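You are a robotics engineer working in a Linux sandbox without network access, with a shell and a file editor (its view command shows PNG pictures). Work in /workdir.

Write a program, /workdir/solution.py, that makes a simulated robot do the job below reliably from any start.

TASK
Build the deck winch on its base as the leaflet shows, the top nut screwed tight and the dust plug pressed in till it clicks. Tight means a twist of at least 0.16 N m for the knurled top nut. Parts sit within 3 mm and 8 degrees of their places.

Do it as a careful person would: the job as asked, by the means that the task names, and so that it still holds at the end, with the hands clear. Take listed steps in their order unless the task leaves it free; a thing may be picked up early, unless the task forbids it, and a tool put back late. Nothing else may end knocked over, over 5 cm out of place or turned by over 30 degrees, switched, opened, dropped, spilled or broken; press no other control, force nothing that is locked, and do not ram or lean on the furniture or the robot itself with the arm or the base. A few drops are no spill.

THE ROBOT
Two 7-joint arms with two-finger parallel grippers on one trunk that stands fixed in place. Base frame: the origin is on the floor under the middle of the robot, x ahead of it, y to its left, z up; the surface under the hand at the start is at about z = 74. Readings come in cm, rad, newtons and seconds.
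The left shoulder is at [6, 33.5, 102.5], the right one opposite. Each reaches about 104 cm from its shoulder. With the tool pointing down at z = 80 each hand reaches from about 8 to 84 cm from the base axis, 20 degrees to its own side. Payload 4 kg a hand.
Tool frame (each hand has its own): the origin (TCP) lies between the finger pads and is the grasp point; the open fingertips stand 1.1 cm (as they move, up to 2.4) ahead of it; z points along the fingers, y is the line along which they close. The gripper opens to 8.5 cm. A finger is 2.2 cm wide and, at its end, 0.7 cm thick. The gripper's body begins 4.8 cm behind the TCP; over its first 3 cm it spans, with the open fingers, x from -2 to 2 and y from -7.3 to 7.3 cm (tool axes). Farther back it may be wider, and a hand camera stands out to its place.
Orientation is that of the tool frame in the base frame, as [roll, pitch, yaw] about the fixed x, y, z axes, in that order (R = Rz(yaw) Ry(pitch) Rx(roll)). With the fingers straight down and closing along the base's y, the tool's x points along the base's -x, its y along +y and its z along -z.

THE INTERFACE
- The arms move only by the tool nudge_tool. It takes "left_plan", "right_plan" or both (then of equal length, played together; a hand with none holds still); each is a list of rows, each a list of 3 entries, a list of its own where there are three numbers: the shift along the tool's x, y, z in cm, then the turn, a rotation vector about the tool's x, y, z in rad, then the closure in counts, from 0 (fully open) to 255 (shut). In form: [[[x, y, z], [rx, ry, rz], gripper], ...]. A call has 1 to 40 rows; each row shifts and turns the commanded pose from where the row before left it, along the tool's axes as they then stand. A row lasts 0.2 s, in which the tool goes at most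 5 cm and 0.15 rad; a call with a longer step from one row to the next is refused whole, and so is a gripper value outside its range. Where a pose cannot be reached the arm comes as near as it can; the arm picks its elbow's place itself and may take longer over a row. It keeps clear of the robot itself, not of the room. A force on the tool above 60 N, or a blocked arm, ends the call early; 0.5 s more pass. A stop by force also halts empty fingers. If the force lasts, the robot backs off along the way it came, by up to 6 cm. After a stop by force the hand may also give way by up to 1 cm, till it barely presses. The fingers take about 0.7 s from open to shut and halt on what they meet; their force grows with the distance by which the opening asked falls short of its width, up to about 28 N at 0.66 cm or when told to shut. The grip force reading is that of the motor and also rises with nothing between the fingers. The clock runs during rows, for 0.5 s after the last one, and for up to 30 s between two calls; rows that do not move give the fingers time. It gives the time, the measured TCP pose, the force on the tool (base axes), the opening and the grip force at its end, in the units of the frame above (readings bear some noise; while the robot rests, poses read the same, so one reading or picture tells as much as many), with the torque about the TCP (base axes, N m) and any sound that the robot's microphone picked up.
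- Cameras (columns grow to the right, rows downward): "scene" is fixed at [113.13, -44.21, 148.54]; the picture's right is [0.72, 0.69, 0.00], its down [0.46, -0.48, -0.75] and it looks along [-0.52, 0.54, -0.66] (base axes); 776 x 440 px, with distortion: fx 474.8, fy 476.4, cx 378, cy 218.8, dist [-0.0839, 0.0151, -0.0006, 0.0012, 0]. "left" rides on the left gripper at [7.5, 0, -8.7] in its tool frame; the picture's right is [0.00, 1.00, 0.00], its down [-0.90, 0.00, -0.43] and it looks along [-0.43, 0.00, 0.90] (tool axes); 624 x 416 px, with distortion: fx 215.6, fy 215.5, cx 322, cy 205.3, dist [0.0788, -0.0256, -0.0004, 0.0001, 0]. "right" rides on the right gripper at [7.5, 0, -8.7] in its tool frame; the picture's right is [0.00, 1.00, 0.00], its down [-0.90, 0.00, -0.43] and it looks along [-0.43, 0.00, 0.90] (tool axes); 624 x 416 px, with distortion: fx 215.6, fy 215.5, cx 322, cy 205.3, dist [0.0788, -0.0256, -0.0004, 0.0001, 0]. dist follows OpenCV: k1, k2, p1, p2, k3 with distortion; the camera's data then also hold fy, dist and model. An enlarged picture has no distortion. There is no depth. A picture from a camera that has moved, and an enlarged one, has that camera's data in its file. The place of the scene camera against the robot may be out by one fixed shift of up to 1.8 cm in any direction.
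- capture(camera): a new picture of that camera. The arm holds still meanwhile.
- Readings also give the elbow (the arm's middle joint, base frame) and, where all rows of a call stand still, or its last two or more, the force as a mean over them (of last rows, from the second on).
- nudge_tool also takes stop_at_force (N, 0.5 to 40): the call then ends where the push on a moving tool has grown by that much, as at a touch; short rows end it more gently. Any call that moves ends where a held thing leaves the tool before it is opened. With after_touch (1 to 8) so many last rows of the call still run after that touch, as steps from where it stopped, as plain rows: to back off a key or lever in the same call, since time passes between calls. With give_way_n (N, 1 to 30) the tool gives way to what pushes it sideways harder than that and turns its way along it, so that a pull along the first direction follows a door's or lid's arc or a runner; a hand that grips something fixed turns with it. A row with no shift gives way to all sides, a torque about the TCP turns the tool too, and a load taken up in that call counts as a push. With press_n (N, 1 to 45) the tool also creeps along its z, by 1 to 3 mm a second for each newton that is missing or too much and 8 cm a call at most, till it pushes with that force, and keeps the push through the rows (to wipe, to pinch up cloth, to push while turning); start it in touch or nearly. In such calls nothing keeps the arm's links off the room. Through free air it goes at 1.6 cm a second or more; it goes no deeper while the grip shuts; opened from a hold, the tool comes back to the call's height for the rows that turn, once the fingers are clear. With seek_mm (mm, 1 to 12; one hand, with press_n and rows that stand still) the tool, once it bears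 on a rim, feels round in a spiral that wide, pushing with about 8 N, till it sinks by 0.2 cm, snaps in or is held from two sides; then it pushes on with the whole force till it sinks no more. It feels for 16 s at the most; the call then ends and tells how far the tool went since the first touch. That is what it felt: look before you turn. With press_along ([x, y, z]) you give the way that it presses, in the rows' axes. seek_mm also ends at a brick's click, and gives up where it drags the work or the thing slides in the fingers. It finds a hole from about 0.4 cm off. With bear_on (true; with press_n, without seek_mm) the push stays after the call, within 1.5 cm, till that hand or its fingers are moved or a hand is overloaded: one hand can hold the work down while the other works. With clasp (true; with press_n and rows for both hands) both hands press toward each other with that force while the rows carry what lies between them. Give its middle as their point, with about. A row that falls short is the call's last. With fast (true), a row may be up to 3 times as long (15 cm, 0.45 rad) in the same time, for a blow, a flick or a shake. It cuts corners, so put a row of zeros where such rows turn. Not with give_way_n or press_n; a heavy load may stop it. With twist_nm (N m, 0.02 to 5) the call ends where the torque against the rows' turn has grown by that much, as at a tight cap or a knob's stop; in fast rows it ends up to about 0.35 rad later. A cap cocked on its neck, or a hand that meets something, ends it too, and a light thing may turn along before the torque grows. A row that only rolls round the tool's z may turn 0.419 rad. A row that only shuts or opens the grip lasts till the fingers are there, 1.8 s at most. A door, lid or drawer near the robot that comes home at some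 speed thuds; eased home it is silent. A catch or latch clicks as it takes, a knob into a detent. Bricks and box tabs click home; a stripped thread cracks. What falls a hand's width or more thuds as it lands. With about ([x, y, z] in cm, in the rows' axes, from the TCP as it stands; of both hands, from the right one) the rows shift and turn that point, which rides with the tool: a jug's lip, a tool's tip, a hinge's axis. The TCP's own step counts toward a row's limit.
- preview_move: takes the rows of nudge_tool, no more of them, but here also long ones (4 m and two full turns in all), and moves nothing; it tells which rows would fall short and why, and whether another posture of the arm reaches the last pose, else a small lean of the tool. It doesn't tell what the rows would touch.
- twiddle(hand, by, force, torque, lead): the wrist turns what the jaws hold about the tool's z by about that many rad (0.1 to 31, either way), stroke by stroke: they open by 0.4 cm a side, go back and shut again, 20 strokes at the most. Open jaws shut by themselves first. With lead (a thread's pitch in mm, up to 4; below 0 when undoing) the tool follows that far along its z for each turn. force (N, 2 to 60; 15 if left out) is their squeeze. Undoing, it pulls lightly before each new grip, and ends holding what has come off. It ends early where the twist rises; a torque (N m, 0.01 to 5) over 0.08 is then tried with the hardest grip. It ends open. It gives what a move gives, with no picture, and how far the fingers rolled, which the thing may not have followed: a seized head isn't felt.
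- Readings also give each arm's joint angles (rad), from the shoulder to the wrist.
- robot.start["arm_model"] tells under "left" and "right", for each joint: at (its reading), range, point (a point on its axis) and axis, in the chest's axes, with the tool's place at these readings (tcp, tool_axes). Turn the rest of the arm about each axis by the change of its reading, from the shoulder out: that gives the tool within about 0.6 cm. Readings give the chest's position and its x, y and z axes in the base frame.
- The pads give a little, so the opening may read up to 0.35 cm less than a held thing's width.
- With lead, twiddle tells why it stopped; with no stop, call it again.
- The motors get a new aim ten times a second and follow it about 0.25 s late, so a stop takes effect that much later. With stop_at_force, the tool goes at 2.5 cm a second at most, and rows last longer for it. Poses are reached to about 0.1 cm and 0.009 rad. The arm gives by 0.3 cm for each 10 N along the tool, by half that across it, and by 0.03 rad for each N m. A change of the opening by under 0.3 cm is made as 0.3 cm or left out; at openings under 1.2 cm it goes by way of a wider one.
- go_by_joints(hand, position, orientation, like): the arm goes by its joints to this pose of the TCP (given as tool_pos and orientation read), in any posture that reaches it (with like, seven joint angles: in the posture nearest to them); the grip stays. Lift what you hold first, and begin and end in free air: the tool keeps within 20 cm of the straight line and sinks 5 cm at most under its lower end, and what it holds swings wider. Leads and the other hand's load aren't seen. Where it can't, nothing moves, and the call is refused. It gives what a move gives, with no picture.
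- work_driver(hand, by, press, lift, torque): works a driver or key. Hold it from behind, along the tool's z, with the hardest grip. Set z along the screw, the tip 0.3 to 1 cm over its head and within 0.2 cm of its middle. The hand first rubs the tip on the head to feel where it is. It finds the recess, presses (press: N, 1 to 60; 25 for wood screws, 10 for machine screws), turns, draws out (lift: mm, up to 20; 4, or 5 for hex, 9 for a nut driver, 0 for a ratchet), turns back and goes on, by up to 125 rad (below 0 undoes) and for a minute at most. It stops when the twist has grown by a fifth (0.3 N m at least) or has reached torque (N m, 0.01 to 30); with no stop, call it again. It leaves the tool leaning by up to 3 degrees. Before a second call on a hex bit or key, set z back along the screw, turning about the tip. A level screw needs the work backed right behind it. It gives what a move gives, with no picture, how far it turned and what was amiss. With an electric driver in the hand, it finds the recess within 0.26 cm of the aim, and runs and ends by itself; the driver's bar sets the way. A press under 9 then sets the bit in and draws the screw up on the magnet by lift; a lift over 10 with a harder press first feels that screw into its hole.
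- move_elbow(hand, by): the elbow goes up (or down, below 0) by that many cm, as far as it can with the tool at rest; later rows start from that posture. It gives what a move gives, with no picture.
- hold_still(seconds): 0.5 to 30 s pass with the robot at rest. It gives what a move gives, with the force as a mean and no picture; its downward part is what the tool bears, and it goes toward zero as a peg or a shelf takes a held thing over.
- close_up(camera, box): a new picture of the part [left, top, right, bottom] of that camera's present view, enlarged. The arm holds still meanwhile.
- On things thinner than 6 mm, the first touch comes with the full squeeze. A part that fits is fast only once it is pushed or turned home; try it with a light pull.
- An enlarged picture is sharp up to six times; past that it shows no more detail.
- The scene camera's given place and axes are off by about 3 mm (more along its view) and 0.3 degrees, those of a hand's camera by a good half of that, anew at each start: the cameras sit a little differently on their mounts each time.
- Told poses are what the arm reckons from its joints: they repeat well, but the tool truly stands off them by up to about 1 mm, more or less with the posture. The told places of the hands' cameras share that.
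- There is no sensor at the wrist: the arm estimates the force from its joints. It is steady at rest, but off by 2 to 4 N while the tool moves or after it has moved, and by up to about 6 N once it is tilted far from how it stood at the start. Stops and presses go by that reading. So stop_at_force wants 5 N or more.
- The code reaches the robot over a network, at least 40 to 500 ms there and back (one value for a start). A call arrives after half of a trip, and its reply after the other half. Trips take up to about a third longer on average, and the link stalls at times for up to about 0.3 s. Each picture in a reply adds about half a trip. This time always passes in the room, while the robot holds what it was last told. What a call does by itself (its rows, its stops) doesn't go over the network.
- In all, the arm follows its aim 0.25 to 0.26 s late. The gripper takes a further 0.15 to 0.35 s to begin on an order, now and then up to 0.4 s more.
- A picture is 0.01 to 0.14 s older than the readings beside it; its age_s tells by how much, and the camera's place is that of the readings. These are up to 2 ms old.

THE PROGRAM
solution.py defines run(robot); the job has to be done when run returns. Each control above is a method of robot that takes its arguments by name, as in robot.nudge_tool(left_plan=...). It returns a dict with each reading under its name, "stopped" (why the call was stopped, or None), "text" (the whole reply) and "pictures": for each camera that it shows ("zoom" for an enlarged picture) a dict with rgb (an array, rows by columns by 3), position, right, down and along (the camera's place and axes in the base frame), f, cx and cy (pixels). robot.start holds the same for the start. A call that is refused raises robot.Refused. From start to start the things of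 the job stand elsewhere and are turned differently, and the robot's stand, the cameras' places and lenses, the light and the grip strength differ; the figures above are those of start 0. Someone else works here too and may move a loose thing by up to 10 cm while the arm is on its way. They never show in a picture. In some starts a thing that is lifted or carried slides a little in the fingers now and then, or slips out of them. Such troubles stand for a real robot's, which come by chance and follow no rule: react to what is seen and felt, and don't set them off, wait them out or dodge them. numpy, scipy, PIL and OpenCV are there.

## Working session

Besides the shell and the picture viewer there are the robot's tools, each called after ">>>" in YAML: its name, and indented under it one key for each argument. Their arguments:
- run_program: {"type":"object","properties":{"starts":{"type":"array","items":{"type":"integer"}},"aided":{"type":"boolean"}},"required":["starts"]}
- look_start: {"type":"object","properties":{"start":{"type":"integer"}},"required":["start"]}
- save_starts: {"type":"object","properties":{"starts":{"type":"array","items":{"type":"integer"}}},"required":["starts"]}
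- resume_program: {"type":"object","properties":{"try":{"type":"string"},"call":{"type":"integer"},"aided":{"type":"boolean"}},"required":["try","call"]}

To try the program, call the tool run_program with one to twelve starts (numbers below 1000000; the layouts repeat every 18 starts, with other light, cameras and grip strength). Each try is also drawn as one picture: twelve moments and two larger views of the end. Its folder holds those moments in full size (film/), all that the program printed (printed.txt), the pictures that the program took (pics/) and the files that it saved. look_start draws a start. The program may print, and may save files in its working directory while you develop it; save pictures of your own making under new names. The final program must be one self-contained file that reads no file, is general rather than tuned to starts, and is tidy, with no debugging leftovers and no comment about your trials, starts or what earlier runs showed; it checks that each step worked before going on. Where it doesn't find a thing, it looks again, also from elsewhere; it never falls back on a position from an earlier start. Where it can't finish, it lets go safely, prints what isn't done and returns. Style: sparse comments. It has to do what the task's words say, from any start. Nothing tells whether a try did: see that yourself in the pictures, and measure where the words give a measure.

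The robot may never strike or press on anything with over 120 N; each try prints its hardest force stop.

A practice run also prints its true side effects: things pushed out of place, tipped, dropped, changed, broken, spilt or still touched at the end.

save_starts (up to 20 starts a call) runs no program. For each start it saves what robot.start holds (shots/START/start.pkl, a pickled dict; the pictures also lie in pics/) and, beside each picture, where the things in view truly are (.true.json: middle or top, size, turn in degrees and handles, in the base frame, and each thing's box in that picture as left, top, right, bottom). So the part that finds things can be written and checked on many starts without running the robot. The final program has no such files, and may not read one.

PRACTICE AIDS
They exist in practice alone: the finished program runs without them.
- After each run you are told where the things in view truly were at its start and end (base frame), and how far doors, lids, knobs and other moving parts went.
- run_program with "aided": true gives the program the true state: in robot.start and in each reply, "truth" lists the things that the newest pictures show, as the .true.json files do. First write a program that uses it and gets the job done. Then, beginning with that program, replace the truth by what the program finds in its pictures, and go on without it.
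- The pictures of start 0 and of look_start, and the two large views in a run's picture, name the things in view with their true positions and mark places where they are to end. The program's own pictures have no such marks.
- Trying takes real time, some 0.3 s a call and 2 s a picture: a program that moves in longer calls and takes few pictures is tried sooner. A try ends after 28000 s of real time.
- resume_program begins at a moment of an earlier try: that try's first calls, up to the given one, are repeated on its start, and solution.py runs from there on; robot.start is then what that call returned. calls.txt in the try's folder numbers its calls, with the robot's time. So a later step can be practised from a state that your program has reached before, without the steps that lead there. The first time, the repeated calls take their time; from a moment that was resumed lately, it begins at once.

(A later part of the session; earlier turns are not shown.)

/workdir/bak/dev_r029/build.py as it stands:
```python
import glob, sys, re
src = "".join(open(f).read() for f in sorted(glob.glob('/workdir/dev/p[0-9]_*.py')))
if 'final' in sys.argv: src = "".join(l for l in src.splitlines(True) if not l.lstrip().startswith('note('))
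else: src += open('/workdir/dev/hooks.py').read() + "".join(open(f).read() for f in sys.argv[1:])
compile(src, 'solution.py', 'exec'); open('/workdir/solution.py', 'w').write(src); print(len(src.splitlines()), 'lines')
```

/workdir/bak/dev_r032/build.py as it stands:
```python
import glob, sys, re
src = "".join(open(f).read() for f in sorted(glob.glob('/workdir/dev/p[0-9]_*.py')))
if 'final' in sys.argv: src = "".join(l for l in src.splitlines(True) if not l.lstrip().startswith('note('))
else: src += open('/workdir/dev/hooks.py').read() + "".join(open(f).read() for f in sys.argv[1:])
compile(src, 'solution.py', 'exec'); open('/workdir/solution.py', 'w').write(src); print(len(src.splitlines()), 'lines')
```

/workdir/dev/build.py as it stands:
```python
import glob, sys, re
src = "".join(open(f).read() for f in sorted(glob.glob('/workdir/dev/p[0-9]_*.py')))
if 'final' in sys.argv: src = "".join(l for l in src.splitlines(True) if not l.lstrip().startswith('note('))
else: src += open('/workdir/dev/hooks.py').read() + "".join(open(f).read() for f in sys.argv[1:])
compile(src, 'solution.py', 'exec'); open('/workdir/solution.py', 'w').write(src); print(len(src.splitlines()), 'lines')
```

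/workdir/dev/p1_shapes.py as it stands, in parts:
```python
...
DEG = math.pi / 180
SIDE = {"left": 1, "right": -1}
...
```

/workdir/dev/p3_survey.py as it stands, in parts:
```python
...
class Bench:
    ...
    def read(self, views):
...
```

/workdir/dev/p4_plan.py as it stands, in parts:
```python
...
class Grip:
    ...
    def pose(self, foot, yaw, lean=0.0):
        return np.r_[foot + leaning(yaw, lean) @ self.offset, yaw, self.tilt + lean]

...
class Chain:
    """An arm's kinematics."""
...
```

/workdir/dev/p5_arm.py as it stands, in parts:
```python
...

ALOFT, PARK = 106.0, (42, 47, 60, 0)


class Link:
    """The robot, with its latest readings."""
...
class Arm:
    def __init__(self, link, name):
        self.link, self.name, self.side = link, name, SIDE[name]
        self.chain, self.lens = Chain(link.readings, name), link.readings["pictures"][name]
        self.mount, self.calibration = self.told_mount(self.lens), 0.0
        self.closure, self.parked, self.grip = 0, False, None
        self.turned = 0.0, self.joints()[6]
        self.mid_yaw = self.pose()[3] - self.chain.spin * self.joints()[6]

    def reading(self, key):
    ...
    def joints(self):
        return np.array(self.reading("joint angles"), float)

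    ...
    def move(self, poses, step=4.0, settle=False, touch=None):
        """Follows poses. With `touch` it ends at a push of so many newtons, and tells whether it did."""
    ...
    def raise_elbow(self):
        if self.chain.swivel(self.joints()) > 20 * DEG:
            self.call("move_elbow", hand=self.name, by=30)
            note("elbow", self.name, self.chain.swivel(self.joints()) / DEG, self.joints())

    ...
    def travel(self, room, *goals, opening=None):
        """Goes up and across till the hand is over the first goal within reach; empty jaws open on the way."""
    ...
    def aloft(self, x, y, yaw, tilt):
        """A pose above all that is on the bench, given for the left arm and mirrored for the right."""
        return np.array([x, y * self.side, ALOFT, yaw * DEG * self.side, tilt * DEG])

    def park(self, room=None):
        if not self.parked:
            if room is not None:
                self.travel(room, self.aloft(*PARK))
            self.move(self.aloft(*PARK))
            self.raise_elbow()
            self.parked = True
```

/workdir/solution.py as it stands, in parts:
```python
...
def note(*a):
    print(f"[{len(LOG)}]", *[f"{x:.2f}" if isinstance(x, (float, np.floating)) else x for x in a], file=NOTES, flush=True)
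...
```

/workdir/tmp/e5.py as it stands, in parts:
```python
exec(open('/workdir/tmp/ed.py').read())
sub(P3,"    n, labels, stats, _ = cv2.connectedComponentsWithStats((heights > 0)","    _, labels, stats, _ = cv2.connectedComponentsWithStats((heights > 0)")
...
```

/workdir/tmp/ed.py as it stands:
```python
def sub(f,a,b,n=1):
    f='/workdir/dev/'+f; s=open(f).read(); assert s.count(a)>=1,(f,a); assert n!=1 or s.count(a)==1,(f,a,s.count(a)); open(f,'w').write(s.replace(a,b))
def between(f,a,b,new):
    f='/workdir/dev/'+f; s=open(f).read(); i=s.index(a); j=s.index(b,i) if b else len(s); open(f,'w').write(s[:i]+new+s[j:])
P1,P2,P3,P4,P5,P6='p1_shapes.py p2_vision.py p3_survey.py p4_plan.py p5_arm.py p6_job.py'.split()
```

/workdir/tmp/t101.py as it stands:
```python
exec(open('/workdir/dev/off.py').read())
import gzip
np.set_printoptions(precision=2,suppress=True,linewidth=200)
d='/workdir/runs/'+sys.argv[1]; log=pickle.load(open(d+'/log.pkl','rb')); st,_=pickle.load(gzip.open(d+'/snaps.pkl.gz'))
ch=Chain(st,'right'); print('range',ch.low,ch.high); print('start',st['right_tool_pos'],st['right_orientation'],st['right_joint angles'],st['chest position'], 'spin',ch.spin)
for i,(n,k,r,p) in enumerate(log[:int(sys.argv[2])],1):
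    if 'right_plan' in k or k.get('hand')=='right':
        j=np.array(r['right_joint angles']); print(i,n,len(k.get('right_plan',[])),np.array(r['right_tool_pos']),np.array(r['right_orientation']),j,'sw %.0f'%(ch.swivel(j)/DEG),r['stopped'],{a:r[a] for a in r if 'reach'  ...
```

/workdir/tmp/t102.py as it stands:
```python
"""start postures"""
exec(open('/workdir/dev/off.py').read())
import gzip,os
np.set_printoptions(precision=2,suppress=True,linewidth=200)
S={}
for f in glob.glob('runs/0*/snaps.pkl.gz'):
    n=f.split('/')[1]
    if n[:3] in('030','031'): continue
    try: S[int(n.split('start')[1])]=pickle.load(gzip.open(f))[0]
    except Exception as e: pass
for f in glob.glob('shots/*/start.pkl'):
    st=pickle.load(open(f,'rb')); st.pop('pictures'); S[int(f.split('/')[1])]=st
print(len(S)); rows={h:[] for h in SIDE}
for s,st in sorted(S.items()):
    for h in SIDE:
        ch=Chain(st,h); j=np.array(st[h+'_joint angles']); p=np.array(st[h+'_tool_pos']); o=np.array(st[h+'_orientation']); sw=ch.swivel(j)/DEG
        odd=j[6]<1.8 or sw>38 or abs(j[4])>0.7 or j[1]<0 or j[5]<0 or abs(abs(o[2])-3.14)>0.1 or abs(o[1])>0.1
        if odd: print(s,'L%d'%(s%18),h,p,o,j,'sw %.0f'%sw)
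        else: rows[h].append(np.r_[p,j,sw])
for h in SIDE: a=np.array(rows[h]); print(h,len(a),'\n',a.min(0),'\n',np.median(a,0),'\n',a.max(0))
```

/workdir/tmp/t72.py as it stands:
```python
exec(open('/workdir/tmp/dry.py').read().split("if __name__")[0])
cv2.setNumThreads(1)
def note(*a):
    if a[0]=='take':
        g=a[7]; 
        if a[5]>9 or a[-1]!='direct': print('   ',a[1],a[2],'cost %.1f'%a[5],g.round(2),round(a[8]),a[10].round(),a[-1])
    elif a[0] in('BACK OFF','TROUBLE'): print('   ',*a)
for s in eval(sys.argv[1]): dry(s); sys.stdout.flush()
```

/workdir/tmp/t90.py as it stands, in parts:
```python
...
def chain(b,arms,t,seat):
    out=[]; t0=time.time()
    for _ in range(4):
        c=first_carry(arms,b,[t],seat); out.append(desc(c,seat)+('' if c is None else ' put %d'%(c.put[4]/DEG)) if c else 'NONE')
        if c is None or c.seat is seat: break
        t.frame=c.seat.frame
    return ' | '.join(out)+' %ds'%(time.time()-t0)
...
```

```bash
cd /workdir; cat > tmp/e6.py <<'E'
exec(open('/workdir/tmp/ed.py').read())
sub(P5,'''ALOFT, PARK = 106.0, (42, 47, 60, 0)
''','''ALOFT, PARK = 106.0, (42, 47, 60, 0)
# The left hand's yaw over the bench when its last joint is in the middle of its range.
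MID_YAW = 146 * DEG
''')
sub(P5,'''        self.turned = 0.0, self.joints()[6]
        self.mid_yaw = self.pose()[3] - self.chain.spin * self.joints()[6]
''','''        self.mid_yaw = self.side * MID_YAW
        self.turned = self.mid_yaw, 0.0
''')
sub(P5,'''            if room is not None:
                self.travel(room, self.aloft(*PARK))
            self.move(self.aloft(*PARK))
''','''            goal = self.aloft(*PARK)
            if room is not None:
                self.travel(room, goal)
            elif abs(self.pose()[3] - goal[3]) > math.pi / 2:
                # The elbow only comes up while the last joint is well off its ends.
                self.move(np.r_[goal[:3], self.mid_yaw, 0])
                self.raise_elbow()
            self.move(goal)
''')
E
python3 tmp/e6.py; cat >> tmp/t102.py <<'E'
class LL: pass
out={h:[] for h in SIDE}
for s,st in sorted(S.items()):
    for h in SIDE:
        a=Arm.__new__(Arm); a.link=LL(); a.link.readings=st; a.name=h; a.side=SIDE[h]; a.chain=Chain(st,h); a.mid_yaw=a.side*MID_YAW; a.turned=a.mid_yaw,0.0
        out[h].append((round(a.pose()[3]/DEG),a.chain.spin))
for h in SIDE: print(h,set(out[h]))
E
python3 tmp/t102.py | tail -2; (python3 tmp/t72.py "range(0,18,2)" > tmp/dry1.txt 2>&1 & python3 tmp/t72.py "range(1,18,2)" > tmp/dry2.txt 2>&1; wait); cat tmp/dry1.txt tmp/dry2.txt | grep -v elbow; python3 dev/build.py
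```

```text
left {(0, np.float64(-1.0))}
right {(0, np.float64(1.0)), (-360, np.float64(1.0))}
layout 0 calls 245 clock 446 cpu 7.6
layout 2 calls 247 clock 450 cpu 7.1
    gear right cost 12.0 [0.74 0.   2.66] 33 [-150.   33.] direct
layout 4 calls 252 clock 464 cpu 8.2
    gear left cost 0.9 [0.   0.   2.64] 0 [60.  0.] 
layout 6 calls 269 clock 500 cpu 9.8
    gear right cost 11.6 [0.98 0.   2.57] 41 [-135.   41.] direct
layout 8 calls 247 clock 440 cpu 7.3
    gear right cost 1.2 [0.39 0.   2.72] 12 [-240.   12.] 
    gear right cost 11.2 [0.74 0.   2.66] 33 [-150.   33.] direct
layout 10 calls 263 clock 479 cpu 9.7
layout 12 calls 248 clock 455 cpu 7.2
layout 14 calls 251 clock 464 cpu 8.1
    gear left cost 6.9 [-0.29  0.    3.14] 12 [180.  12.] 
layout 16 calls 262 clock 479 cpu 9.8
layout 1 calls 249 clock 453 cpu 7.6
layout 3 calls 252 clock 471 cpu 7.8
layout 5 calls 242 clock 430 cpu 7.0
layout 7 calls 247 clock 446 cpu 7.6
layout 9 calls 249 clock 461 cpu 6.9
layout 11 calls 243 clock 426 cpu 6.9
layout 13 calls 246 clock 443 cpu 7.1
layout 15 calls 244 clock 426 cpu 7.4
layout 17 calls 243 clock 429 cpu 7.1
1879 lines
```

>>> run_program:
  starts: [118]

```text
start 118: the program ran to its end; ended at 857 s after 329 calls; force stops 0; side effects: none; picture: runs/035_start118/film.png
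truly, at the start (base frame, cm): gear pin middle [57.7, -29.2, 75.2], turned 125.0 degrees; winch gear middle [86.7, -29.7, 74.6], turned 135.0 degrees; roller bearing middle [80.0, -8.2, 74.9], turned 18.0 degrees; gear pin middle [60.0, 5.6, 75.2], turned -33.0 degrees; winch gear middle [74.0, -36.3, 74.6], turned 115.0 degrees; roller bearing middle [57.3, -14.1, 74.9], turned -63.0 degrees; thrust washer middle [66.0, -28.0, 75.0], turned 90.0 degrees; bearing spacer middle [45.6, -31.1, 74.6], turned -116.0 degrees; winch drum middle [62.7, 35.6, 77.5], turned -107.0 degrees; drive shaft middle [53.6, 6.9, 77.2], turned 23.0 degrees; knurled top nut middle [47.9, 24.9, 74.7], turned -16.0 degrees; dust plug middle [65.2, -21.7, 74.9], turned 135.0 degrees; winch leaflet middle [34.8, -1.6, 87.3], turned 84.0 degrees; glove box middle [29.0, -48.0, 77.0], turned 93.0 degrees
truly, at the end (base frame, cm): winch gear middle [68.1, -1.1, 77.3], turned -154.0 degrees; roller bearing middle [68.0, 2.0, 82.6], turned 17.0 degrees; winch gear middle [68.0, 5.0, 77.3], turned 115.0 degrees; roller bearing middle [68.1, 2.0, 79.6], turned -63.0 degrees; thrust washer middle [68.0, 2.0, 78.5], turned 165.0 degrees; bearing spacer middle [68.1, 2.0, 81.1], turned 178.0 degrees; winch drum middle [68.1, 1.9, 80.3], turned -107.0 degrees; drive shaft middle [68.0, 2.0, 83.0], turned 22.0 degrees; knurled top nut middle [68.0, 2.0, 84.6], turned -10.0 degrees; dust plug middle [68.0, 2.0, 86.3], turned 135.0 degrees; glove box middle [29.0, -48.0, 77.0], turned 93.0 degrees; screw box middle [29.0, 54.0, 76.9], turned 84.0 degrees; pu glue bottle middle [39.0, 83.0, 82.0], turned 100.0 degrees
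Trouble: the gear left the fingers.
The winch is built.
```

```bash
cd /workdir; python3 tmp/t101.py 035_start118 34 | cut -c1-210; grep "TROUBLE\|BACK OFF\|twiddle\|press\|identify" runs/035_start118/notes.txt | cut -c1-170; python3 dev/build.py final; awk 'length>120 {print FNR": "$0}' solution.py; grep -c "note(\|pickle\|open(" solution.py; diff bak/final_r032.py solution.py; ls runs | tail -4
```

```text
range [-3.05 -2.2  -3.05  0.03 -3.05 -2.04 -3.05] [3.05 2.2  3.05 2.53 3.05 2.04 3.05]
start [50.37, -36.63, 104.72] [-3.142, 0.002, -3.14] [0.635, 0.49, 1.152, 1.477, -0.449, 1.463, -2.621] [-0.01, -0.0, 102.46] spin 1.0
2 nudge_tool 30 [ 41.96 -46.97 106.1 ] [-3.14  0.    0.59] [-0.03  0.19  0.42  1.61 -0.08  1.36  1.06] sw 6 None {}
3 nudge_tool 14 [ 41.97 -46.98 105.98] [3.14 0.   2.09] [-0.16  0.18  0.27  1.61 -0.05  1.35  2.53] sw 3 None {}
19 nudge_tool 10 [ 45.5  -37.02 106.  ] [-3.14 -0.    2.71] [-0.03  0.22  0.09  1.57 -0.02  1.36  2.83] sw 1 None {}
23 nudge_tool 12 [ 45.54 -11.98 106.05] [ 3.14 -0.    3.14] [ 0.39  0.34 -0.13  1.4   0.04  1.41  2.62] sw 4 None {}
26 nudge_tool 29 [ 62.94 -11.89 106.14] [-3.14 -0.44  0.  ] [ 0.84  0.47  0.64  1.36 -0.17  0.96 -0.24] sw 18 None {}
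29 nudge_tool 12 [ 62.95 -37.04 106.05] [ 3.14 -0.44 -0.  ] [ 0.32  0.36  0.59  1.52 -0.35  0.91  0.35] sw 13 None {}
32 nudge_tool 8 [ 42.02 -47.06 106.11] [-3.14  0.    0.59] [ 0.07  0.2   0.56  1.61 -0.11  1.37  1.09] sw 8 None {}
33 nudge_tool 14 [ 42.   -47.01 105.96] [3.14 0.   2.1 ] [-0.11  0.19  0.33  1.61 -0.06  1.35  2.54] sw 4 None {}
[61] identify gear pin at [68.  5. 77.] -> 0.32 [68.01  5.18 77.03] 0 true []
[133] TROUBLE the gear left the fingers [ 79.61 -21.11  78.74]
[304]  twiddle 0.38 None [68.1   2.07 86.69  2.92  0.  ] None
[305]   * twiddle the twist at the wrist rose to the torque asked for {}
[305]  twiddle 0.59 the twist at the wrist rose to the torque asked for [68.04  2.1  86.63  2.19  0.01] None
[324]  press [67.73  1.73 88.65 -2.36  0.22] [0.7, -0.8, 1.8] snap
1802 lines
0
1217a1218,1219
> # The left hand's yaw over the bench when its last joint is in the middle of its range.
> MID_YAW = 146 * DEG
1243,1244c1245,1246
<         self.turned = 0.0, self.joints()[6]
<         self.mid_yaw = self.pose()[3] - self.chain.spin * self.joints()[6]
---
>         self.mid_yaw = self.side * MID_YAW
>         self.turned = self.mid_yaw, 0.0
1397a1400
>             goal = self.aloft(*PARK)
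1399,1400c1402,1407
<                 self.travel(room, self.aloft(*PARK))
<             self.move(self.aloft(*PARK))
---
>                 self.travel(room, goal)
>             elif abs(self.pose()[3] - goal[3]) > math.pi / 2:
>                 # The elbow only comes up while the last joint is well off its ends.
>                 self.move(np.r_[goal[:3], self.mid_yaw, 0])
>                 self.raise_elbow()
>             self.move(goal)
032_start122
032_start123
033_start118
035_start118
```

```bash
cd /workdir; cp solution.py bak/final_r036.py; mkdir -p bak/dev_r036; cp dev/*.py bak/dev_r036/
```

```text
(no output)
```

>>> run_program:
  starts: [124,125,126,127,128,129,130,131,132,133,134,135]

```text
start 124: the program ran to its end; ended at 716 s after 295 calls; force stops 0; side effects: none; picture: runs/036_start124/film.png
truly, at the start (base frame, cm): gear pin middle [68.9, 22.4, 75.2], turned 88.0 degrees; winch gear middle [76.7, 7.8, 74.6], turned -179.0 degrees; roller bearing middle [56.8, -21.5, 74.9], turned 174.0 degrees; gear pin middle [51.9, -26.0, 75.2], turned 4.0 degrees; winch gear middle [79.5, 1.2, 74.6], turned 169.0 degrees; roller bearing middle [81.2, -27.7, 74.9], turned -32.0 degrees; thrust washer middle [66.0, -23.0, 75.0], turned 90.0 degrees; bearing spacer middle [57.5, -10.1, 74.6], turned 6.0 degrees; winch drum middle [59.1, 40.8, 77.5], turned -28.0 degrees; drive shaft middle [58.9, 5.9, 77.2], turned -33.0 degrees; knurled top nut middle [46.9, 26.5, 74.7], turned 10.0 degrees; dust plug middle [51.8, 12.3, 74.9], turned -130.0 degrees; winch leaflet middle [36.3, -4.6, 87.3], turned 91.0 degrees; glove box middle [29.0, -43.0, 77.0], turned 93.0 degrees
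truly, at the end (base frame, cm): gear pin middle [68.0, 10.1, 77.0], turned 86.0 degrees; winch gear middle [68.0, 3.8, 77.3], turned -179.0 degrees; roller bearing middle [68.0, 7.0, 79.6], turned 172.0 degrees; gear pin middle [68.0, 3.9, 77.1], turned 3.0 degrees; winch gear middle [68.0, 10.1, 77.3], turned 135.0 degrees; roller bearing middle [68.1, 7.0, 82.6], turned -33.0 degrees; thrust washer middle [68.1, 7.1, 78.5], turned 150.0 degrees; bearing spacer middle [68.0, 7.0, 81.1], turned 6.0 degrees; winch drum middle [68.1, 7.1, 80.3], turned -29.0 degrees; drive shaft middle [68.0, 7.0, 83.0], turned -32.0 degrees; knurled top nut middle [68.0, 7.0, 84.6], turned 29.0 degrees; dust plug middle [68.0, 7.0, 86.3], turned -129.0 degrees; glove box middle [29.0, -43.0, 77.0], turned 93.0 degrees; screw box middle [29.0, 59.0, 76.9], turned 84.0 degrees
The winch is built.

start 125: the program ran to its end; ended at 632 s after 290 calls; force stops 0; side effects: none; picture: runs/036_start125/film.png
truly, at the start (base frame, cm): gear pin middle [45.8, 18.4, 75.2], turned -141.0 degrees; winch gear middle [74.9, 21.0, 74.6], turned -115.0 degrees; roller bearing middle [58.6, 13.7, 74.9], turned 155.0 degrees; gear pin middle [40.9, 10.9, 75.2], turned 31.0 degrees; winch gear middle [43.4, -4.6, 74.6], turned 42.0 degrees; roller bearing middle [71.8, 1.3, 74.9], turned 149.0 degrees; thrust washer middle [59.0, 23.0, 75.0], turned -90.0 degrees; bearing spacer middle [62.1, 31.0, 74.6], turned 59.0 degrees; winch drum middle [63.9, -31.5, 77.5], turned 38.0 degrees; drive shaft middle [61.1, -21.2, 77.2], turned -92.0 degrees; knurled top nut middle [71.6, -8.4, 74.7], turned 73.0 degrees; dust plug middle [65.4, 9.4, 74.9], turned -30.0 degrees
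truly, at the end (base frame, cm): winch gear middle [57.0, -10.1, 77.3], turned -101.0 degrees; gear pin middle [57.0, -4.0, 77.0], turned 31.0 degrees; roller bearing middle [57.1, -7.0, 82.6], turned 150.0 degrees; thrust washer middle [57.0, -7.1, 78.5], turned -165.0 degrees; bearing spacer middle [57.0, -7.0, 81.1], turned 60.0 degrees; winch drum middle [57.1, -7.0, 80.3], turned 41.0 degrees; drive shaft middle [57.0, -7.0, 83.0], turned -91.0 degrees; knurled top nut middle [57.0, -7.0, 84.6], turned 60.0 degrees; dust plug middle [57.0, -7.0, 86.3], turned -29.0 degrees
Trouble: the gear pin left the fingers.
The winch is built.

start 126: the program ran to its end; ended at 654 s after 260 calls; force stops 0; side effects: none; picture: runs/036_start126/film.png
truly, at the start (base frame, cm): gear pin middle [60.4, 13.0, 75.2], turned 134.0 degrees; winch gear middle [56.1, 4.2, 74.6], turned 3.0 degrees; roller bearing middle [92.2, 3.6, 74.9], turned 159.0 degrees; gear pin middle [65.9, -9.6, 75.2], turned -78.0 degrees; winch gear middle [60.9, -10.7, 74.6], turned 66.0 degrees; roller bearing middle [56.8, 20.1, 74.9], turned -126.0 degrees; thrust washer middle [66.0, -18.0, 75.0], turned 90.0 degrees; bearing spacer middle [82.9, -14.0, 74.6], turned 80.0 degrees; winch drum middle [59.7, 45.2, 77.5], turned -123.0 degrees; drive shaft middle [76.1, 14.3, 77.2], turned 97.0 degrees; knurled top nut middle [71.4, 23.0, 74.7], turned 117.0 degrees; dust plug middle [53.4, -0.5, 74.9], turned -100.0 degrees; winch leaflet middle [34.4, 7.4, 87.3], turned 83.0 degrees; glove box middle [29.0, -38.0, 77.0], turned 93.0 degrees
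truly, at the end (base frame, cm): gear pin middle [68.0, 8.9, 77.1], turned -166.0 degrees; winch gear middle [68.0, 15.1, 77.3], turned 3.0 degrees; roller bearing middle [68.1, 12.0, 82.6], turned 158.0 degrees; gear pin middle [68.0, 15.1, 77.0], turned -78.0 degrees; winch gear middle [68.1, 8.9, 77.3], turned 66.0 degrees; thrust washer middle [68.0, 12.0, 78.5], turned 150.0 degrees; bearing spacer middle [68.0, 12.0, 81.1], turned 80.0 degrees; winch drum middle [68.1, 12.0, 80.3], turned -123.0 degrees; drive shaft middle [68.0, 12.0, 83.0], turned 98.0 degrees; knurled top nut middle [68.0, 12.0, 84.6], turned 121.0 degrees; dust plug middle [68.0, 12.0, 86.3], turned -99.0 degrees; glove box middle [29.0, -38.0, 77.0], turned 93.0 degrees; screw box middle [29.0, 64.0, 76.9], turned 84.0 degrees; screw box middle [29.0, -76.0, 76.5], turned 95.0 degrees
The winch is built.

start 127: the program ran to its end; ended at 610 s after 267 calls; force stops 0; side effects: none; picture: runs/036_start127/film.png
truly, at the start (base frame, cm): gear pin middle [67.4, 7.1, 75.2], turned -122.0 degrees; winch gear middle [66.3, -15.3, 74.6], turned -136.0 degrees; roller bearing middle [71.8, 28.9, 74.9], turned -172.0 degrees; gear pin middle [49.4, -5.2, 75.2], turned -32.0 degrees; winch gear middle [72.5, 5.5, 74.6], turned -144.0 degrees; roller bearing middle [68.0, -5.7, 74.9], turned -160.0 degrees; thrust washer middle [59.0, 23.0, 75.0], turned -90.0 degrees; bearing spacer middle [45.4, -15.6, 74.6], turned 53.0 degrees; winch drum middle [57.9, -34.4, 77.5], turned 55.0 degrees; drive shaft middle [57.8, -20.2, 77.2], turned -118.0 degrees; knurled top nut middle [62.5, 10.2, 74.7], turned 99.0 degrees; dust plug middle [44.5, -5.8, 74.9], turned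 -7.0 degrees
truly, at the end (base frame, cm): gear pin middle [57.0, -3.9, 77.1], turned -123.0 degrees; winch gear middle [57.1, -3.9, 77.3], turned -166.0 degrees; roller bearing middle [57.0, -7.1, 79.6], turned -172.0 degrees; gear pin middle [57.0, -10.1, 77.1], turned -139.0 degrees; winch gear middle [57.1, -10.1, 77.3], turned -129.0 degrees; roller bearing middle [57.0, -7.0, 82.6], turned -160.0 degrees; thrust washer middle [57.0, -7.0, 78.5], turned -166.0 degrees; bearing spacer middle [57.0, -7.0, 81.1], turned 52.0 degrees; winch drum middle [57.0, -7.1, 80.3], turned 55.0 degrees; drive shaft middle [57.0, -7.0, 83.0], turned -117.0 degrees; knurled top nut middle [57.0, -7.0, 84.6], turned 99.0 degrees; dust plug middle [57.0, -7.0, 86.3], turned -7.0 degrees
The winch is built.

start 128: the program ran to its end; ended at 725 s after 312 calls; force stops 0; side effects: none; picture: runs/036_start128/film.png
truly, at the start (base frame, cm): gear pin middle [65.7, 4.5, 75.2], turned 113.0 degrees; winch gear middle [51.1, 18.4, 74.6], turned 5.0 degrees; roller bearing middle [51.7, -6.2, 74.9], turned 152.0 degrees; gear pin middle [69.7, 1.7, 75.2], turned -19.0 degrees; winch gear middle [61.3, -4.8, 74.6], turned -159.0 degrees; roller bearing middle [54.5, 6.6, 74.9], turned -34.0 degrees; thrust washer middle [65.9, -18.0, 75.0], turned 86.0 degrees; bearing spacer middle [66.4, -11.8, 74.6], turned -27.0 degrees; winch drum middle [59.9, 45.7, 77.5], turned -65.0 degrees; drive shaft middle [76.4, 9.6, 77.2], turned -165.0 degrees; knurled top nut middle [65.9, 22.0, 74.7], turned -178.0 degrees; dust plug middle [82.2, -5.6, 74.9], turned 77.0 degrees; winch leaflet middle [37.5, 19.2, 87.3], turned 92.0 degrees; glove box middle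 [29.0, -38.0, 77.0], turned 93.0 degrees
truly, at the end (base frame, cm): winch gear middle [68.0, 15.2, 77.3], turned 65.0 degrees; roller bearing middle [68.0, 11.9, 82.6], turned 151.0 degrees; thrust washer middle [68.0, 11.9, 78.5], turned 146.0 degrees; bearing spacer middle [68.0, 12.0, 81.1], turned -28.0 degrees; winch drum middle [68.1, 11.9, 80.3], turned -65.0 degrees; drive shaft middle [68.1, 12.0, 83.0], turned -160.0 degrees; knurled top nut middle [68.0, 12.0, 84.6], turned -175.0 degrees; dust plug middle [68.1, 12.0, 86.3], turned 76.0 degrees; glove box middle [29.0, -38.0, 77.0], turned 93.0 degrees; screw box middle [29.0, 64.0, 76.9], turned 84.0 degrees; winch leaflet middle [37.5, 19.2, 87.3], turned 92.0 degrees; screw box middle [29.0, -76.0, 76.5], turned 95.0 degrees
Trouble: the jaws did not get the roller bearing.
The winch is built.

start 129: the program ran to its end; ended at 645 s after 256 calls; force stops 0; side effects: none; picture: runs/036_start129/film.png
truly, at the start (base frame, cm): gear pin middle [51.8, -15.3, 75.2], turned 14.0 degrees; winch gear middle [68.8, 7.8, 74.6], turned -125.0 degrees; roller bearing middle [65.5, 29.9, 74.9], turned 155.0 degrees; gear pin middle [49.1, 6.8, 75.2], turned -148.0 degrees; winch gear middle [76.1, 15.9, 74.6], turned -163.0 degrees; roller bearing middle [42.6, 7.4, 74.9], turned 135.0 degrees; thrust washer middle [64.0, 18.0, 75.0], turned -90.0 degrees; bearing spacer middle [71.0, -0.8, 74.6], turned 2.0 degrees; winch drum middle [64.9, -41.9, 77.5], turned 173.0 degrees; drive shaft middle [69.9, -7.7, 77.2], turned -49.0 degrees; knurled top nut middle [51.7, -9.2, 74.7], turned -114.0 degrees; dust plug middle [74.2, 26.2, 74.9], turned -78.0 degrees
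truly, at the end (base frame, cm): gear pin middle [62.0, -9.0, 77.0], turned 14.0 degrees; winch gear middle [62.0, -9.0, 77.3], turned -126.0 degrees; roller bearing middle [61.9, -12.0, 82.6], turned 154.0 degrees; gear pin middle [62.0, -15.1, 77.0], turned -148.0 degrees; winch gear middle [62.0, -15.2, 77.3], turned -133.0 degrees; thrust washer middle [62.0, -12.0, 78.5], turned -165.0 degrees; bearing spacer middle [62.0, -11.9, 81.1], turned 2.0 degrees; winch drum middle [61.9, -12.0, 80.3], turned 173.0 degrees; drive shaft middle [62.0, -12.0, 83.0], turned -49.0 degrees; knurled top nut middle [62.0, -12.0, 84.6], turned -115.0 degrees; dust plug middle [62.0, -12.0, 86.3], turned -78.0 degrees
The winch is built.

start 130: the program ran to its end; ended at 697 s after 296 calls; force stops 0; side effects: none; picture: runs/036_start130/film.png
truly, at the start (base frame, cm): gear pin middle [54.3, -6.0, 75.2], turned 109.0 degrees; winch gear middle [78.6, 10.0, 74.6], turned -14.0 degrees; roller bearing middle [62.1, 26.9, 74.9], turned 69.0 degrees; gear pin middle [74.2, -8.9, 75.2], turned -10.0 degrees; winch gear middle [72.3, 17.9, 74.6], turned 5.0 degrees; roller bearing middle [45.0, 26.1, 74.9], turned -118.0 degrees; thrust washer middle [63.3, 17.9, 75.0], turned -91.0 degrees; bearing spacer middle [58.5, 0.4, 74.6], turned -63.0 degrees; winch drum middle [59.5, -36.2, 77.5], turned 87.0 degrees; drive shaft middle [56.3, -20.7, 77.2], turned -155.0 degrees; knurled top nut middle [49.7, -11.1, 74.7], turned 100.0 degrees; dust plug middle [78.0, 24.1, 74.9], turned 175.0 degrees
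truly, at the end (base frame, cm): roller bearing middle [62.0, -12.0, 79.6], turned 69.0 degrees; gear pin middle [62.0, -8.9, 77.0], turned -84.0 degrees; winch gear middle [61.9, -8.9, 77.3], turned 6.0 degrees; roller bearing middle [62.0, -12.0, 82.6], turned -74.0 degrees; thrust washer middle [62.0, -12.1, 78.5], turned -166.0 degrees; bearing spacer middle [62.0, -12.0, 81.1], turned -72.0 degrees; winch drum middle [62.0, -12.0, 80.3], turned 87.0 degrees; drive shaft middle [62.0, -12.0, 83.0], turned -155.0 degrees; knurled top nut middle [62.0, -12.0, 84.6], turned 84.0 degrees; dust plug middle [62.0, -12.0, 86.3], turned 175.0 degrees
Trouble: the jaws did not get the bearing spacer.
The winch is built.

start 131: the program ran to its end; ended at 577 s after 245 calls; force stops 0; side effects: none; picture: runs/036_start131/film.png
truly, at the start (base frame, cm): gear pin middle [52.5, 17.1, 75.2], turned -134.0 degrees; winch gear middle [72.6, 25.6, 74.6], turned 64.0 degrees; roller bearing middle [67.2, -4.5, 74.9], turned -132.0 degrees; gear pin middle [56.4, 17.7, 75.2], turned 28.0 degrees; winch gear middle [58.9, -19.9, 74.6], turned -84.0 degrees; roller bearing middle [86.6, -4.2, 74.9], turned -94.0 degrees; thrust washer middle [66.4, -13.0, 75.0], turned 87.0 degrees; bearing spacer middle [57.6, 9.8, 74.6], turned 137.0 degrees; winch drum middle [63.3, 47.3, 77.5], turned -161.0 degrees; drive shaft middle [55.8, 1.1, 77.2], turned 81.0 degrees; knurled top nut middle [80.3, 7.9, 74.7], turned 66.0 degrees; dust plug middle [49.6, -11.6, 74.9], turned 56.0 degrees; winch leaflet middle [36.8, 20.2, 87.3], turned 91.0 degrees; glove box middle [29.0, -33.0, 77.0], turned 93.0 degrees
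truly, at the end (base frame, cm): winch gear middle [68.1, 20.1, 77.3], turned 63.0 degrees; roller bearing middle [68.0, 17.0, 79.6], turned -132.0 degrees; winch gear middle [68.0, 14.0, 77.3], turned -84.0 degrees; roller bearing middle [68.0, 17.0, 82.6], turned -94.0 degrees; thrust washer middle [67.9, 17.0, 78.5], turned 27.0 degrees; bearing spacer middle [68.0, 17.0, 81.1], turned 136.0 degrees; winch drum middle [68.0, 16.9, 80.3], turned -161.0 degrees; drive shaft middle [68.0, 17.0, 83.0], turned 81.0 degrees; knurled top nut middle [68.0, 17.0, 84.6], turned 66.0 degrees; dust plug middle [68.0, 17.0, 86.3], turned 56.0 degrees; glove box middle [29.0, -33.0, 77.0], turned 93.0 degrees; winch leaflet middle [36.8, 20.2, 87.3], turned 91.0 degrees; screw box middle [29.0, 69.0, 76.9], turned 84.0 degrees; screw box middle [29.0, -71.0, 76.5], turned 95.0 degrees
The winch is built.

start 132: the program ran to its end; ended at 792 s after 320 calls; force stops 0; side effects: none; picture: runs/036_start132/film.png
truly, at the start (base frame, cm): gear pin middle [75.1, 6.0, 75.2], turned 47.0 degrees; winch gear middle [63.9, 30.6, 74.6], turned -83.0 degrees; roller bearing middle [43.4, 11.2, 74.9], turned -136.0 degrees; gear pin middle [72.2, 14.4, 75.2], turned -10.0 degrees; winch gear middle [45.6, -2.4, 74.6], turned -34.0 degrees; roller bearing middle [46.9, 19.2, 74.9], turned -33.0 degrees; thrust washer middle [64.0, 18.0, 75.0], turned -90.0 degrees; bearing spacer middle [66.2, 11.8, 74.6], turned 158.0 degrees; winch drum middle [62.1, -47.4, 77.5], turned -4.0 degrees; drive shaft middle [47.7, -13.1, 77.2], turned -144.0 degrees; knurled top nut middle [54.2, -30.4, 74.7], turned 102.0 degrees; dust plug middle [70.6, -8.6, 74.9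], turned -133.0 degrees
truly, at the end (base frame, cm): gear pin middle [62.0, -15.1, 77.1], turned 61.0 degrees; winch gear middle [61.9, -15.2, 77.3], turned -83.0 degrees; gear pin middle [62.0, -8.9, 77.0], turned -10.0 degrees; winch gear middle [62.0, -8.9, 77.3], turned -35.0 degrees; roller bearing middle [62.0, -12.1, 82.6], turned -2.0 degrees; thrust washer middle [62.1, -12.1, 78.5], turned -154.0 degrees; bearing spacer middle [62.0, -12.1, 81.1], turned 178.0 degrees; winch drum middle [62.0, -12.1, 80.3], turned -3.0 degrees; drive shaft middle [62.0, -12.0, 83.0], turned -144.0 degrees; knurled top nut middle [62.0, -12.0, 84.6], turned 105.0 degrees; dust plug middle [62.0, -12.0, 86.3], turned -133.0 degrees
The winch is built.

start 133: the program ran to its end; ended at 713 s after 314 calls; force stops 0; side effects: none; picture: runs/036_start133/film.png
truly, at the start (base frame, cm): gear pin middle [51.0, -11.9, 75.2], turned -36.0 degrees; winch gear middle [61.7, -0.4, 74.6], turned 11.0 degrees; roller bearing middle [44.1, 21.0, 74.9], turned 117.0 degrees; gear pin middle [67.5, -3.2, 75.2], turned 109.0 degrees; winch gear middle [76.2, -4.2, 74.6], turned 157.0 degrees; roller bearing middle [79.2, 19.1, 74.9], turned -158.0 degrees; thrust washer middle [63.9, 18.0, 75.0], turned -88.0 degrees; bearing spacer middle [46.0, -1.8, 74.6], turned 78.0 degrees; winch drum middle [56.5, -35.0, 77.5], turned -68.0 degrees; drive shaft middle [65.1, -20.5, 77.2], turned 25.0 degrees; knurled top nut middle [78.7, -20.3, 74.7], turned -138.0 degrees; dust plug middle [48.6, 13.1, 74.9], turned -58.0 degrees
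truly, at the end (base frame, cm): gear pin middle [62.0, -8.9, 77.0], turned -37.0 degrees; winch gear middle [62.0, -8.9, 77.3], turned -19.0 degrees; roller bearing middle [62.0, -12.0, 79.6], turned 165.0 degrees; roller bearing middle [62.0, -12.0, 82.6], turned -161.0 degrees; thrust washer middle [62.0, -12.0, 78.5], turned -163.0 degrees; bearing spacer middle [62.0, -12.0, 81.1], turned 78.0 degrees; winch drum middle [62.0, -11.9, 80.3], turned -68.0 degrees; drive shaft middle [62.0, -12.1, 83.0], turned 25.0 degrees; knurled top nut middle [62.0, -12.0, 84.6], turned -135.0 degrees; dust plug middle [62.0, -12.1, 86.3], turned -58.0 degrees
Trouble: the jaws did not get the roller bearing.
The winch is built.

start 134: the program ran to its end; ended at 676 s after 295 calls; force stops 0; side effects: none; picture: runs/036_start134/film.png
truly, at the start (base frame, cm): gear pin middle [68.1, 4.9, 75.2], turned 123.0 degrees; winch gear middle [81.2, 10.4, 74.6], turned 93.0 degrees; roller bearing middle [45.6, 15.9, 74.9], turned -131.0 degrees; gear pin middle [54.5, -11.8, 75.2], turned -163.0 degrees; winch gear middle [57.8, -3.2, 74.6], turned -26.0 degrees; roller bearing middle [48.8, 2.3, 74.9], turned 48.0 degrees; thrust washer middle [64.0, 18.0, 75.0], turned -90.0 degrees; bearing spacer middle [73.6, 5.9, 74.6], turned -32.0 degrees; winch drum middle [57.1, -26.5, 77.5], turned 52.0 degrees; drive shaft middle [69.7, -14.9, 77.2], turned 105.0 degrees; knurled top nut middle [47.0, -7.4, 74.7], turned 108.0 degrees; dust plug middle [64.3, 8.2, 74.9], turned 110.0 degrees; winch leaflet middle [87.1, -23.2, 87.3], turned -77.0 degrees
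truly, at the end (base frame, cm): gear pin middle [62.0, -8.9, 77.1], turned 48.0 degrees; winch gear middle [62.1, -15.1, 77.3], turned 150.0 degrees; roller bearing middle [62.0, -12.0, 82.6], turned -131.0 degrees; winch gear middle [62.0, -8.9, 77.3], turned -26.0 degrees; roller bearing middle [62.0, -12.1, 79.6], turned 48.0 degrees; thrust washer middle [62.0, -12.0, 78.5], turned -165.0 degrees; bearing spacer middle [62.0, -12.0, 81.1], turned -31.0 degrees; winch drum middle [62.0, -12.1, 80.3], turned 53.0 degrees; drive shaft middle [62.0, -12.0, 83.0], turned 114.0 degrees; knurled top nut middle [62.0, -12.0, 84.6], turned 108.0 degrees; dust plug middle [62.0, -12.0, 86.3], turned 111.0 degrees
Trouble: the jaws did not get the gear.
The winch is built.

start 135: the program ran to its end; ended at 693 s after 299 calls; force stops 0; side effects: none; picture: runs/036_start135/film.png
truly, at the start (base frame, cm): gear pin middle [62.9, 5.8, 75.2], turned 114.0 degrees; winch gear middle [62.9, 36.1, 74.6], turned -79.0 degrees; roller bearing middle [45.4, 25.8, 74.9], turned 144.0 degrees; gear pin middle [66.0, -13.2, 75.2], turned -29.0 degrees; winch gear middle [41.6, 9.2, 74.6], turned 143.0 degrees; roller bearing middle [72.9, 0.6, 74.9], turned 48.0 degrees; thrust washer middle [64.0, 28.0, 75.0], turned -90.0 degrees; bearing spacer middle [76.7, -10.0, 74.6], turned -38.0 degrees; winch drum middle [62.9, -27.2, 77.5], turned 176.0 degrees; drive shaft middle [63.8, -17.5, 77.2], turned -123.0 degrees; knurled top nut middle [50.1, -6.2, 74.7], turned -43.0 degrees; dust plug middle [66.1, 18.9, 74.9], turned -15.0 degrees
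truly, at the end (base frame, cm): winch gear middle [62.0, 1.0, 77.3], turned -78.0 degrees; roller bearing middle [62.1, -2.0, 79.6], turned 145.0 degrees; winch gear middle [62.1, -5.1, 77.3], turned 143.0 degrees; roller bearing middle [62.0, -2.0, 82.6], turned 49.0 degrees; thrust washer middle [62.0, -2.1, 78.5], turned -165.0 degrees; bearing spacer middle [62.1, -2.0, 81.1], turned -37.0 degrees; winch drum middle [62.1, -2.0, 80.3], turned 176.0 degrees; drive shaft middle [62.0, -2.0, 83.0], turned -123.0 degrees; knurled top nut middle [62.0, -2.0, 84.6], turned -45.0 degrees; dust plug middle [62.0, -2.0, 86.3], turned -13.0 degrees
Trouble: the jaws did not get the roller bearing.
The winch is built.
```

```bash
cd /workdir; cmp solution.py bak/final_r036.py && cmp solution.py runs/036_start135/solution.py && echo same; cat tmp/shp.py; for s in 125 128 130 133 134 135; do echo -n "$s: "; ls runs/036_start$s/pics/*.png | wc -l; done; cat runs/036_start128/printed.txt; ls runs/036_start128/pics/*.png | sed 's/.*\///;s/.png//' | tr '\n' ' '; ls runs/036_start128/film
```

```text
same
"""python3 tmp/shp.py run from to [step] : montage of the zoom pictures by file number"""
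import sys,glob,cv2,numpy as np
d='/workdir/runs/'+sys.argv[1]+'/pics/'; a,b=int(sys.argv[2]),int(sys.argv[3]); st=int(sys.argv[4]) if len(sys.argv)>4 else 1
fs=sorted(glob.glob(d+'*_zoom.png'),key=lambda f:int(f.split('/')[-1].split('_')[0]))
fs=[f for f in fs if a<=int(f.split('/')[-1].split('_')[0])<=b][::st][:30]
ims=[]
for f in fs:
    im=cv2.resize(cv2.imread(f),(312,208),interpolation=cv2.INTER_AREA); im=np.uint8(255*(im/255.)**0.7); cv2.putText(im,f.split('/')[-1].split('_')[0],(5,20),0,0.7,(0,255,255),2); ims.append(im)
while len(ims)%5: ims.append(0*ims[0])
cv2.imwrite('/workdir/tmp/a.png',np.vstack([np.hstack(ims[i:i+5]) for i in range(0,len(ims),5)]))
125: 76
128: 83
130: 76
133: 83
134: 77
135: 77
Trouble: the jaws did not get the roller bearing.
The winch is built.
000_left 000_right 000_scene 005_zoom 006_left 007_zoom 010_left 011_zoom 014_left 015_zoom 017_left 018_zoom 024_zoom 025_right 026_zoom 028_right 029_zoom 032_right 033_zoom 035_right 036_zoom 042_zoom 046_zoom 059_zoom 066_zoom 073_zoom 084_zoom 091_zoom 097_zoom 100_zoom 102_zoom 107_zoom 110_zoom 113_zoom 117_zoom 127_zoom 133_zoom 136_zoom 146_zoom 152_zoom 158_zoom 165_zoom 173_zoom 179_zoom 189_left 190_zoom 192_left 193_zoom 195_left 196_zoom 199_left 200_zoom 204_right 205_zoom 207_right 208_zoom 211_right 212_zoom 214_right 215_zoom 219_zoom 228_zoom 235_zoom 238_zoom 247_zoom 252_zoom 255_zoom 264_zoom 269_zoom 272_zoom 281_zoom 288_zoom 292_zoom 300_zoom 306_zoom 309_zoom 317_zoom 325_zoom 334_zoom 337_zoom 345_zoom 350_zoom 356_zoom 00_0s.png
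01_25s.png
02_68s.png
03_92s.png
04_123s.png
05_157s.png
06_218s.png
07_274s.png
08_346s.png
09_430s.png
10_564s.png
11_725s.png
```

View /workdir/runs/036_start128/film.png

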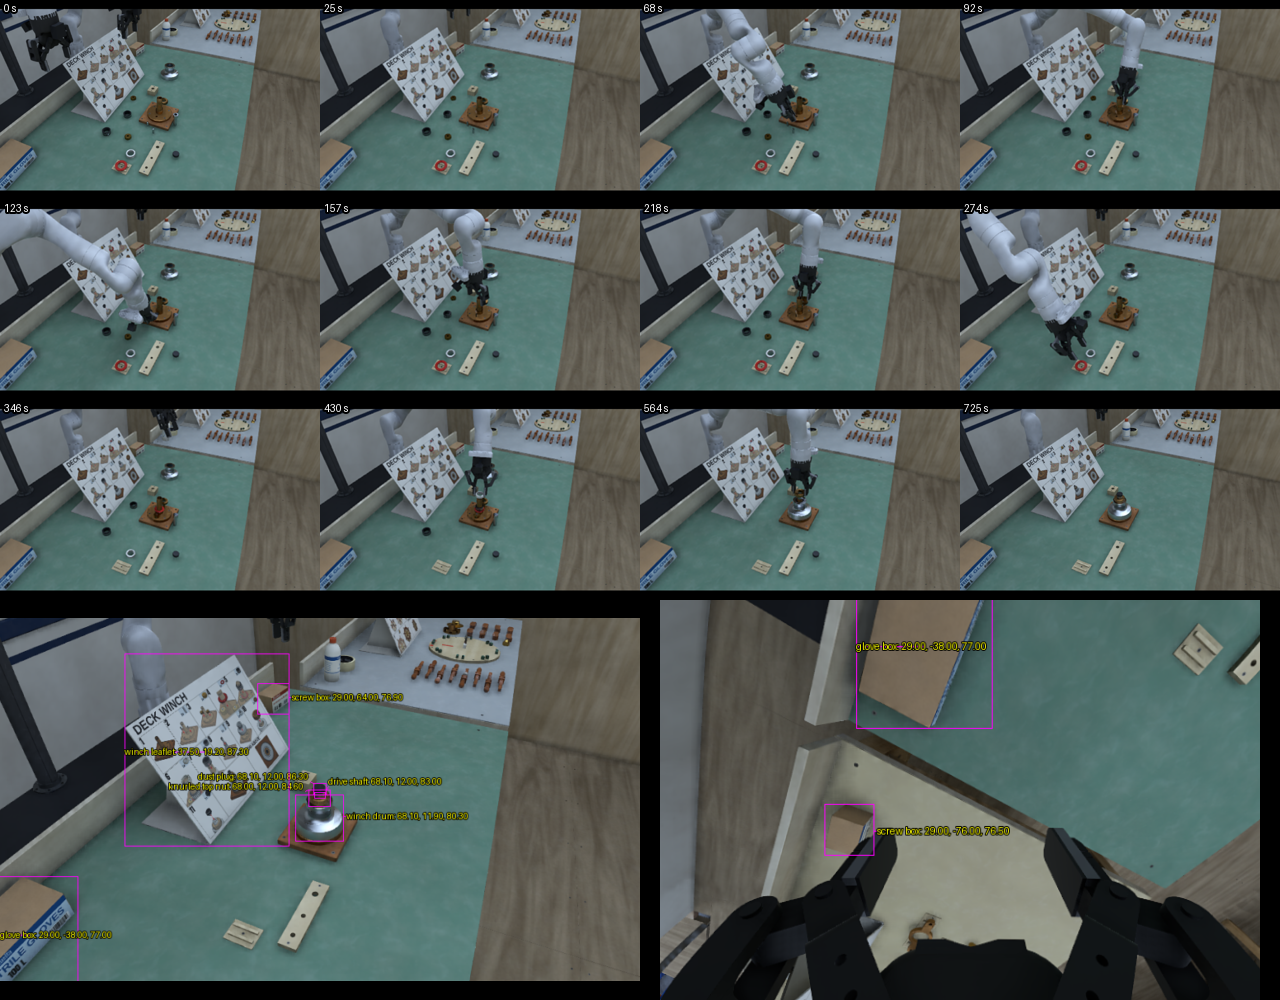

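```bash
cd /workdir && cmp solution.py bak/final_r036.py && cmp solution.py runs/036_start135/solution.py && echo same && wc -l solution.py && python3 -m py_compile solution.py && grep -nE "open\(|pickle|truth|imwrite|\.save\(" solution.py; for s in 124 125 126 127 128 129 130 131 132 133 134 135; do echo "== $s"; cat runs/036_start$s/printed.txt | tail -8; done; ls runs/036_start130; cat tmp/shp.py
```

```text
same
1802 solution.py
== 124
The winch is built.
== 125
Trouble: the gear pin left the fingers.
The winch is built.
== 126
The winch is built.
== 127
The winch is built.
== 128
Trouble: the jaws did not get the roller bearing.
The winch is built.
== 129
The winch is built.
== 130
Trouble: the jaws did not get the bearing spacer.
The winch is built.
== 131
The winch is built.
== 132
The winch is built.
== 133
Trouble: the jaws did not get the roller bearing.
The winch is built.
== 134
Trouble: the jaws did not get the gear.
The winch is built.
== 135
Trouble: the jaws did not get the roller bearing.
The winch is built.
calls.txt
film
film.png
pics
printed.txt
solution.py
"""python3 tmp/shp.py run from to [step] : montage of the zoom pictures by file number"""
import sys,glob,cv2,numpy as np
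d='/workdir/runs/'+sys.argv[1]+'/pics/'; a,b=int(sys.argv[2]),int(sys.argv[3]); st=int(sys.argv[4]) if len(sys.argv)>4 else 1
fs=sorted(glob.glob(d+'*_zoom.png'),key=lambda f:int(f.split('/')[-1].split('_')[0]))
fs=[f for f in fs if a<=int(f.split('/')[-1].split('_')[0])<=b][::st][:30]
ims=[]
for f in fs:
    im=cv2.resize(cv2.imread(f),(312,208),interpolation=cv2.INTER_AREA); im=np.uint8(255*(im/255.)**0.7); cv2.putText(im,f.split('/')[-1].split('_')[0],(5,20),0,0.7,(0,255,255),2); ims.append(im)
while len(ims)%5: ims.append(0*ims[0])
cv2.imwrite('/workdir/tmp/a.png',np.vstack([np.hstack(ims[i:i+5]) for i in range(0,len(ims),5)]))
```

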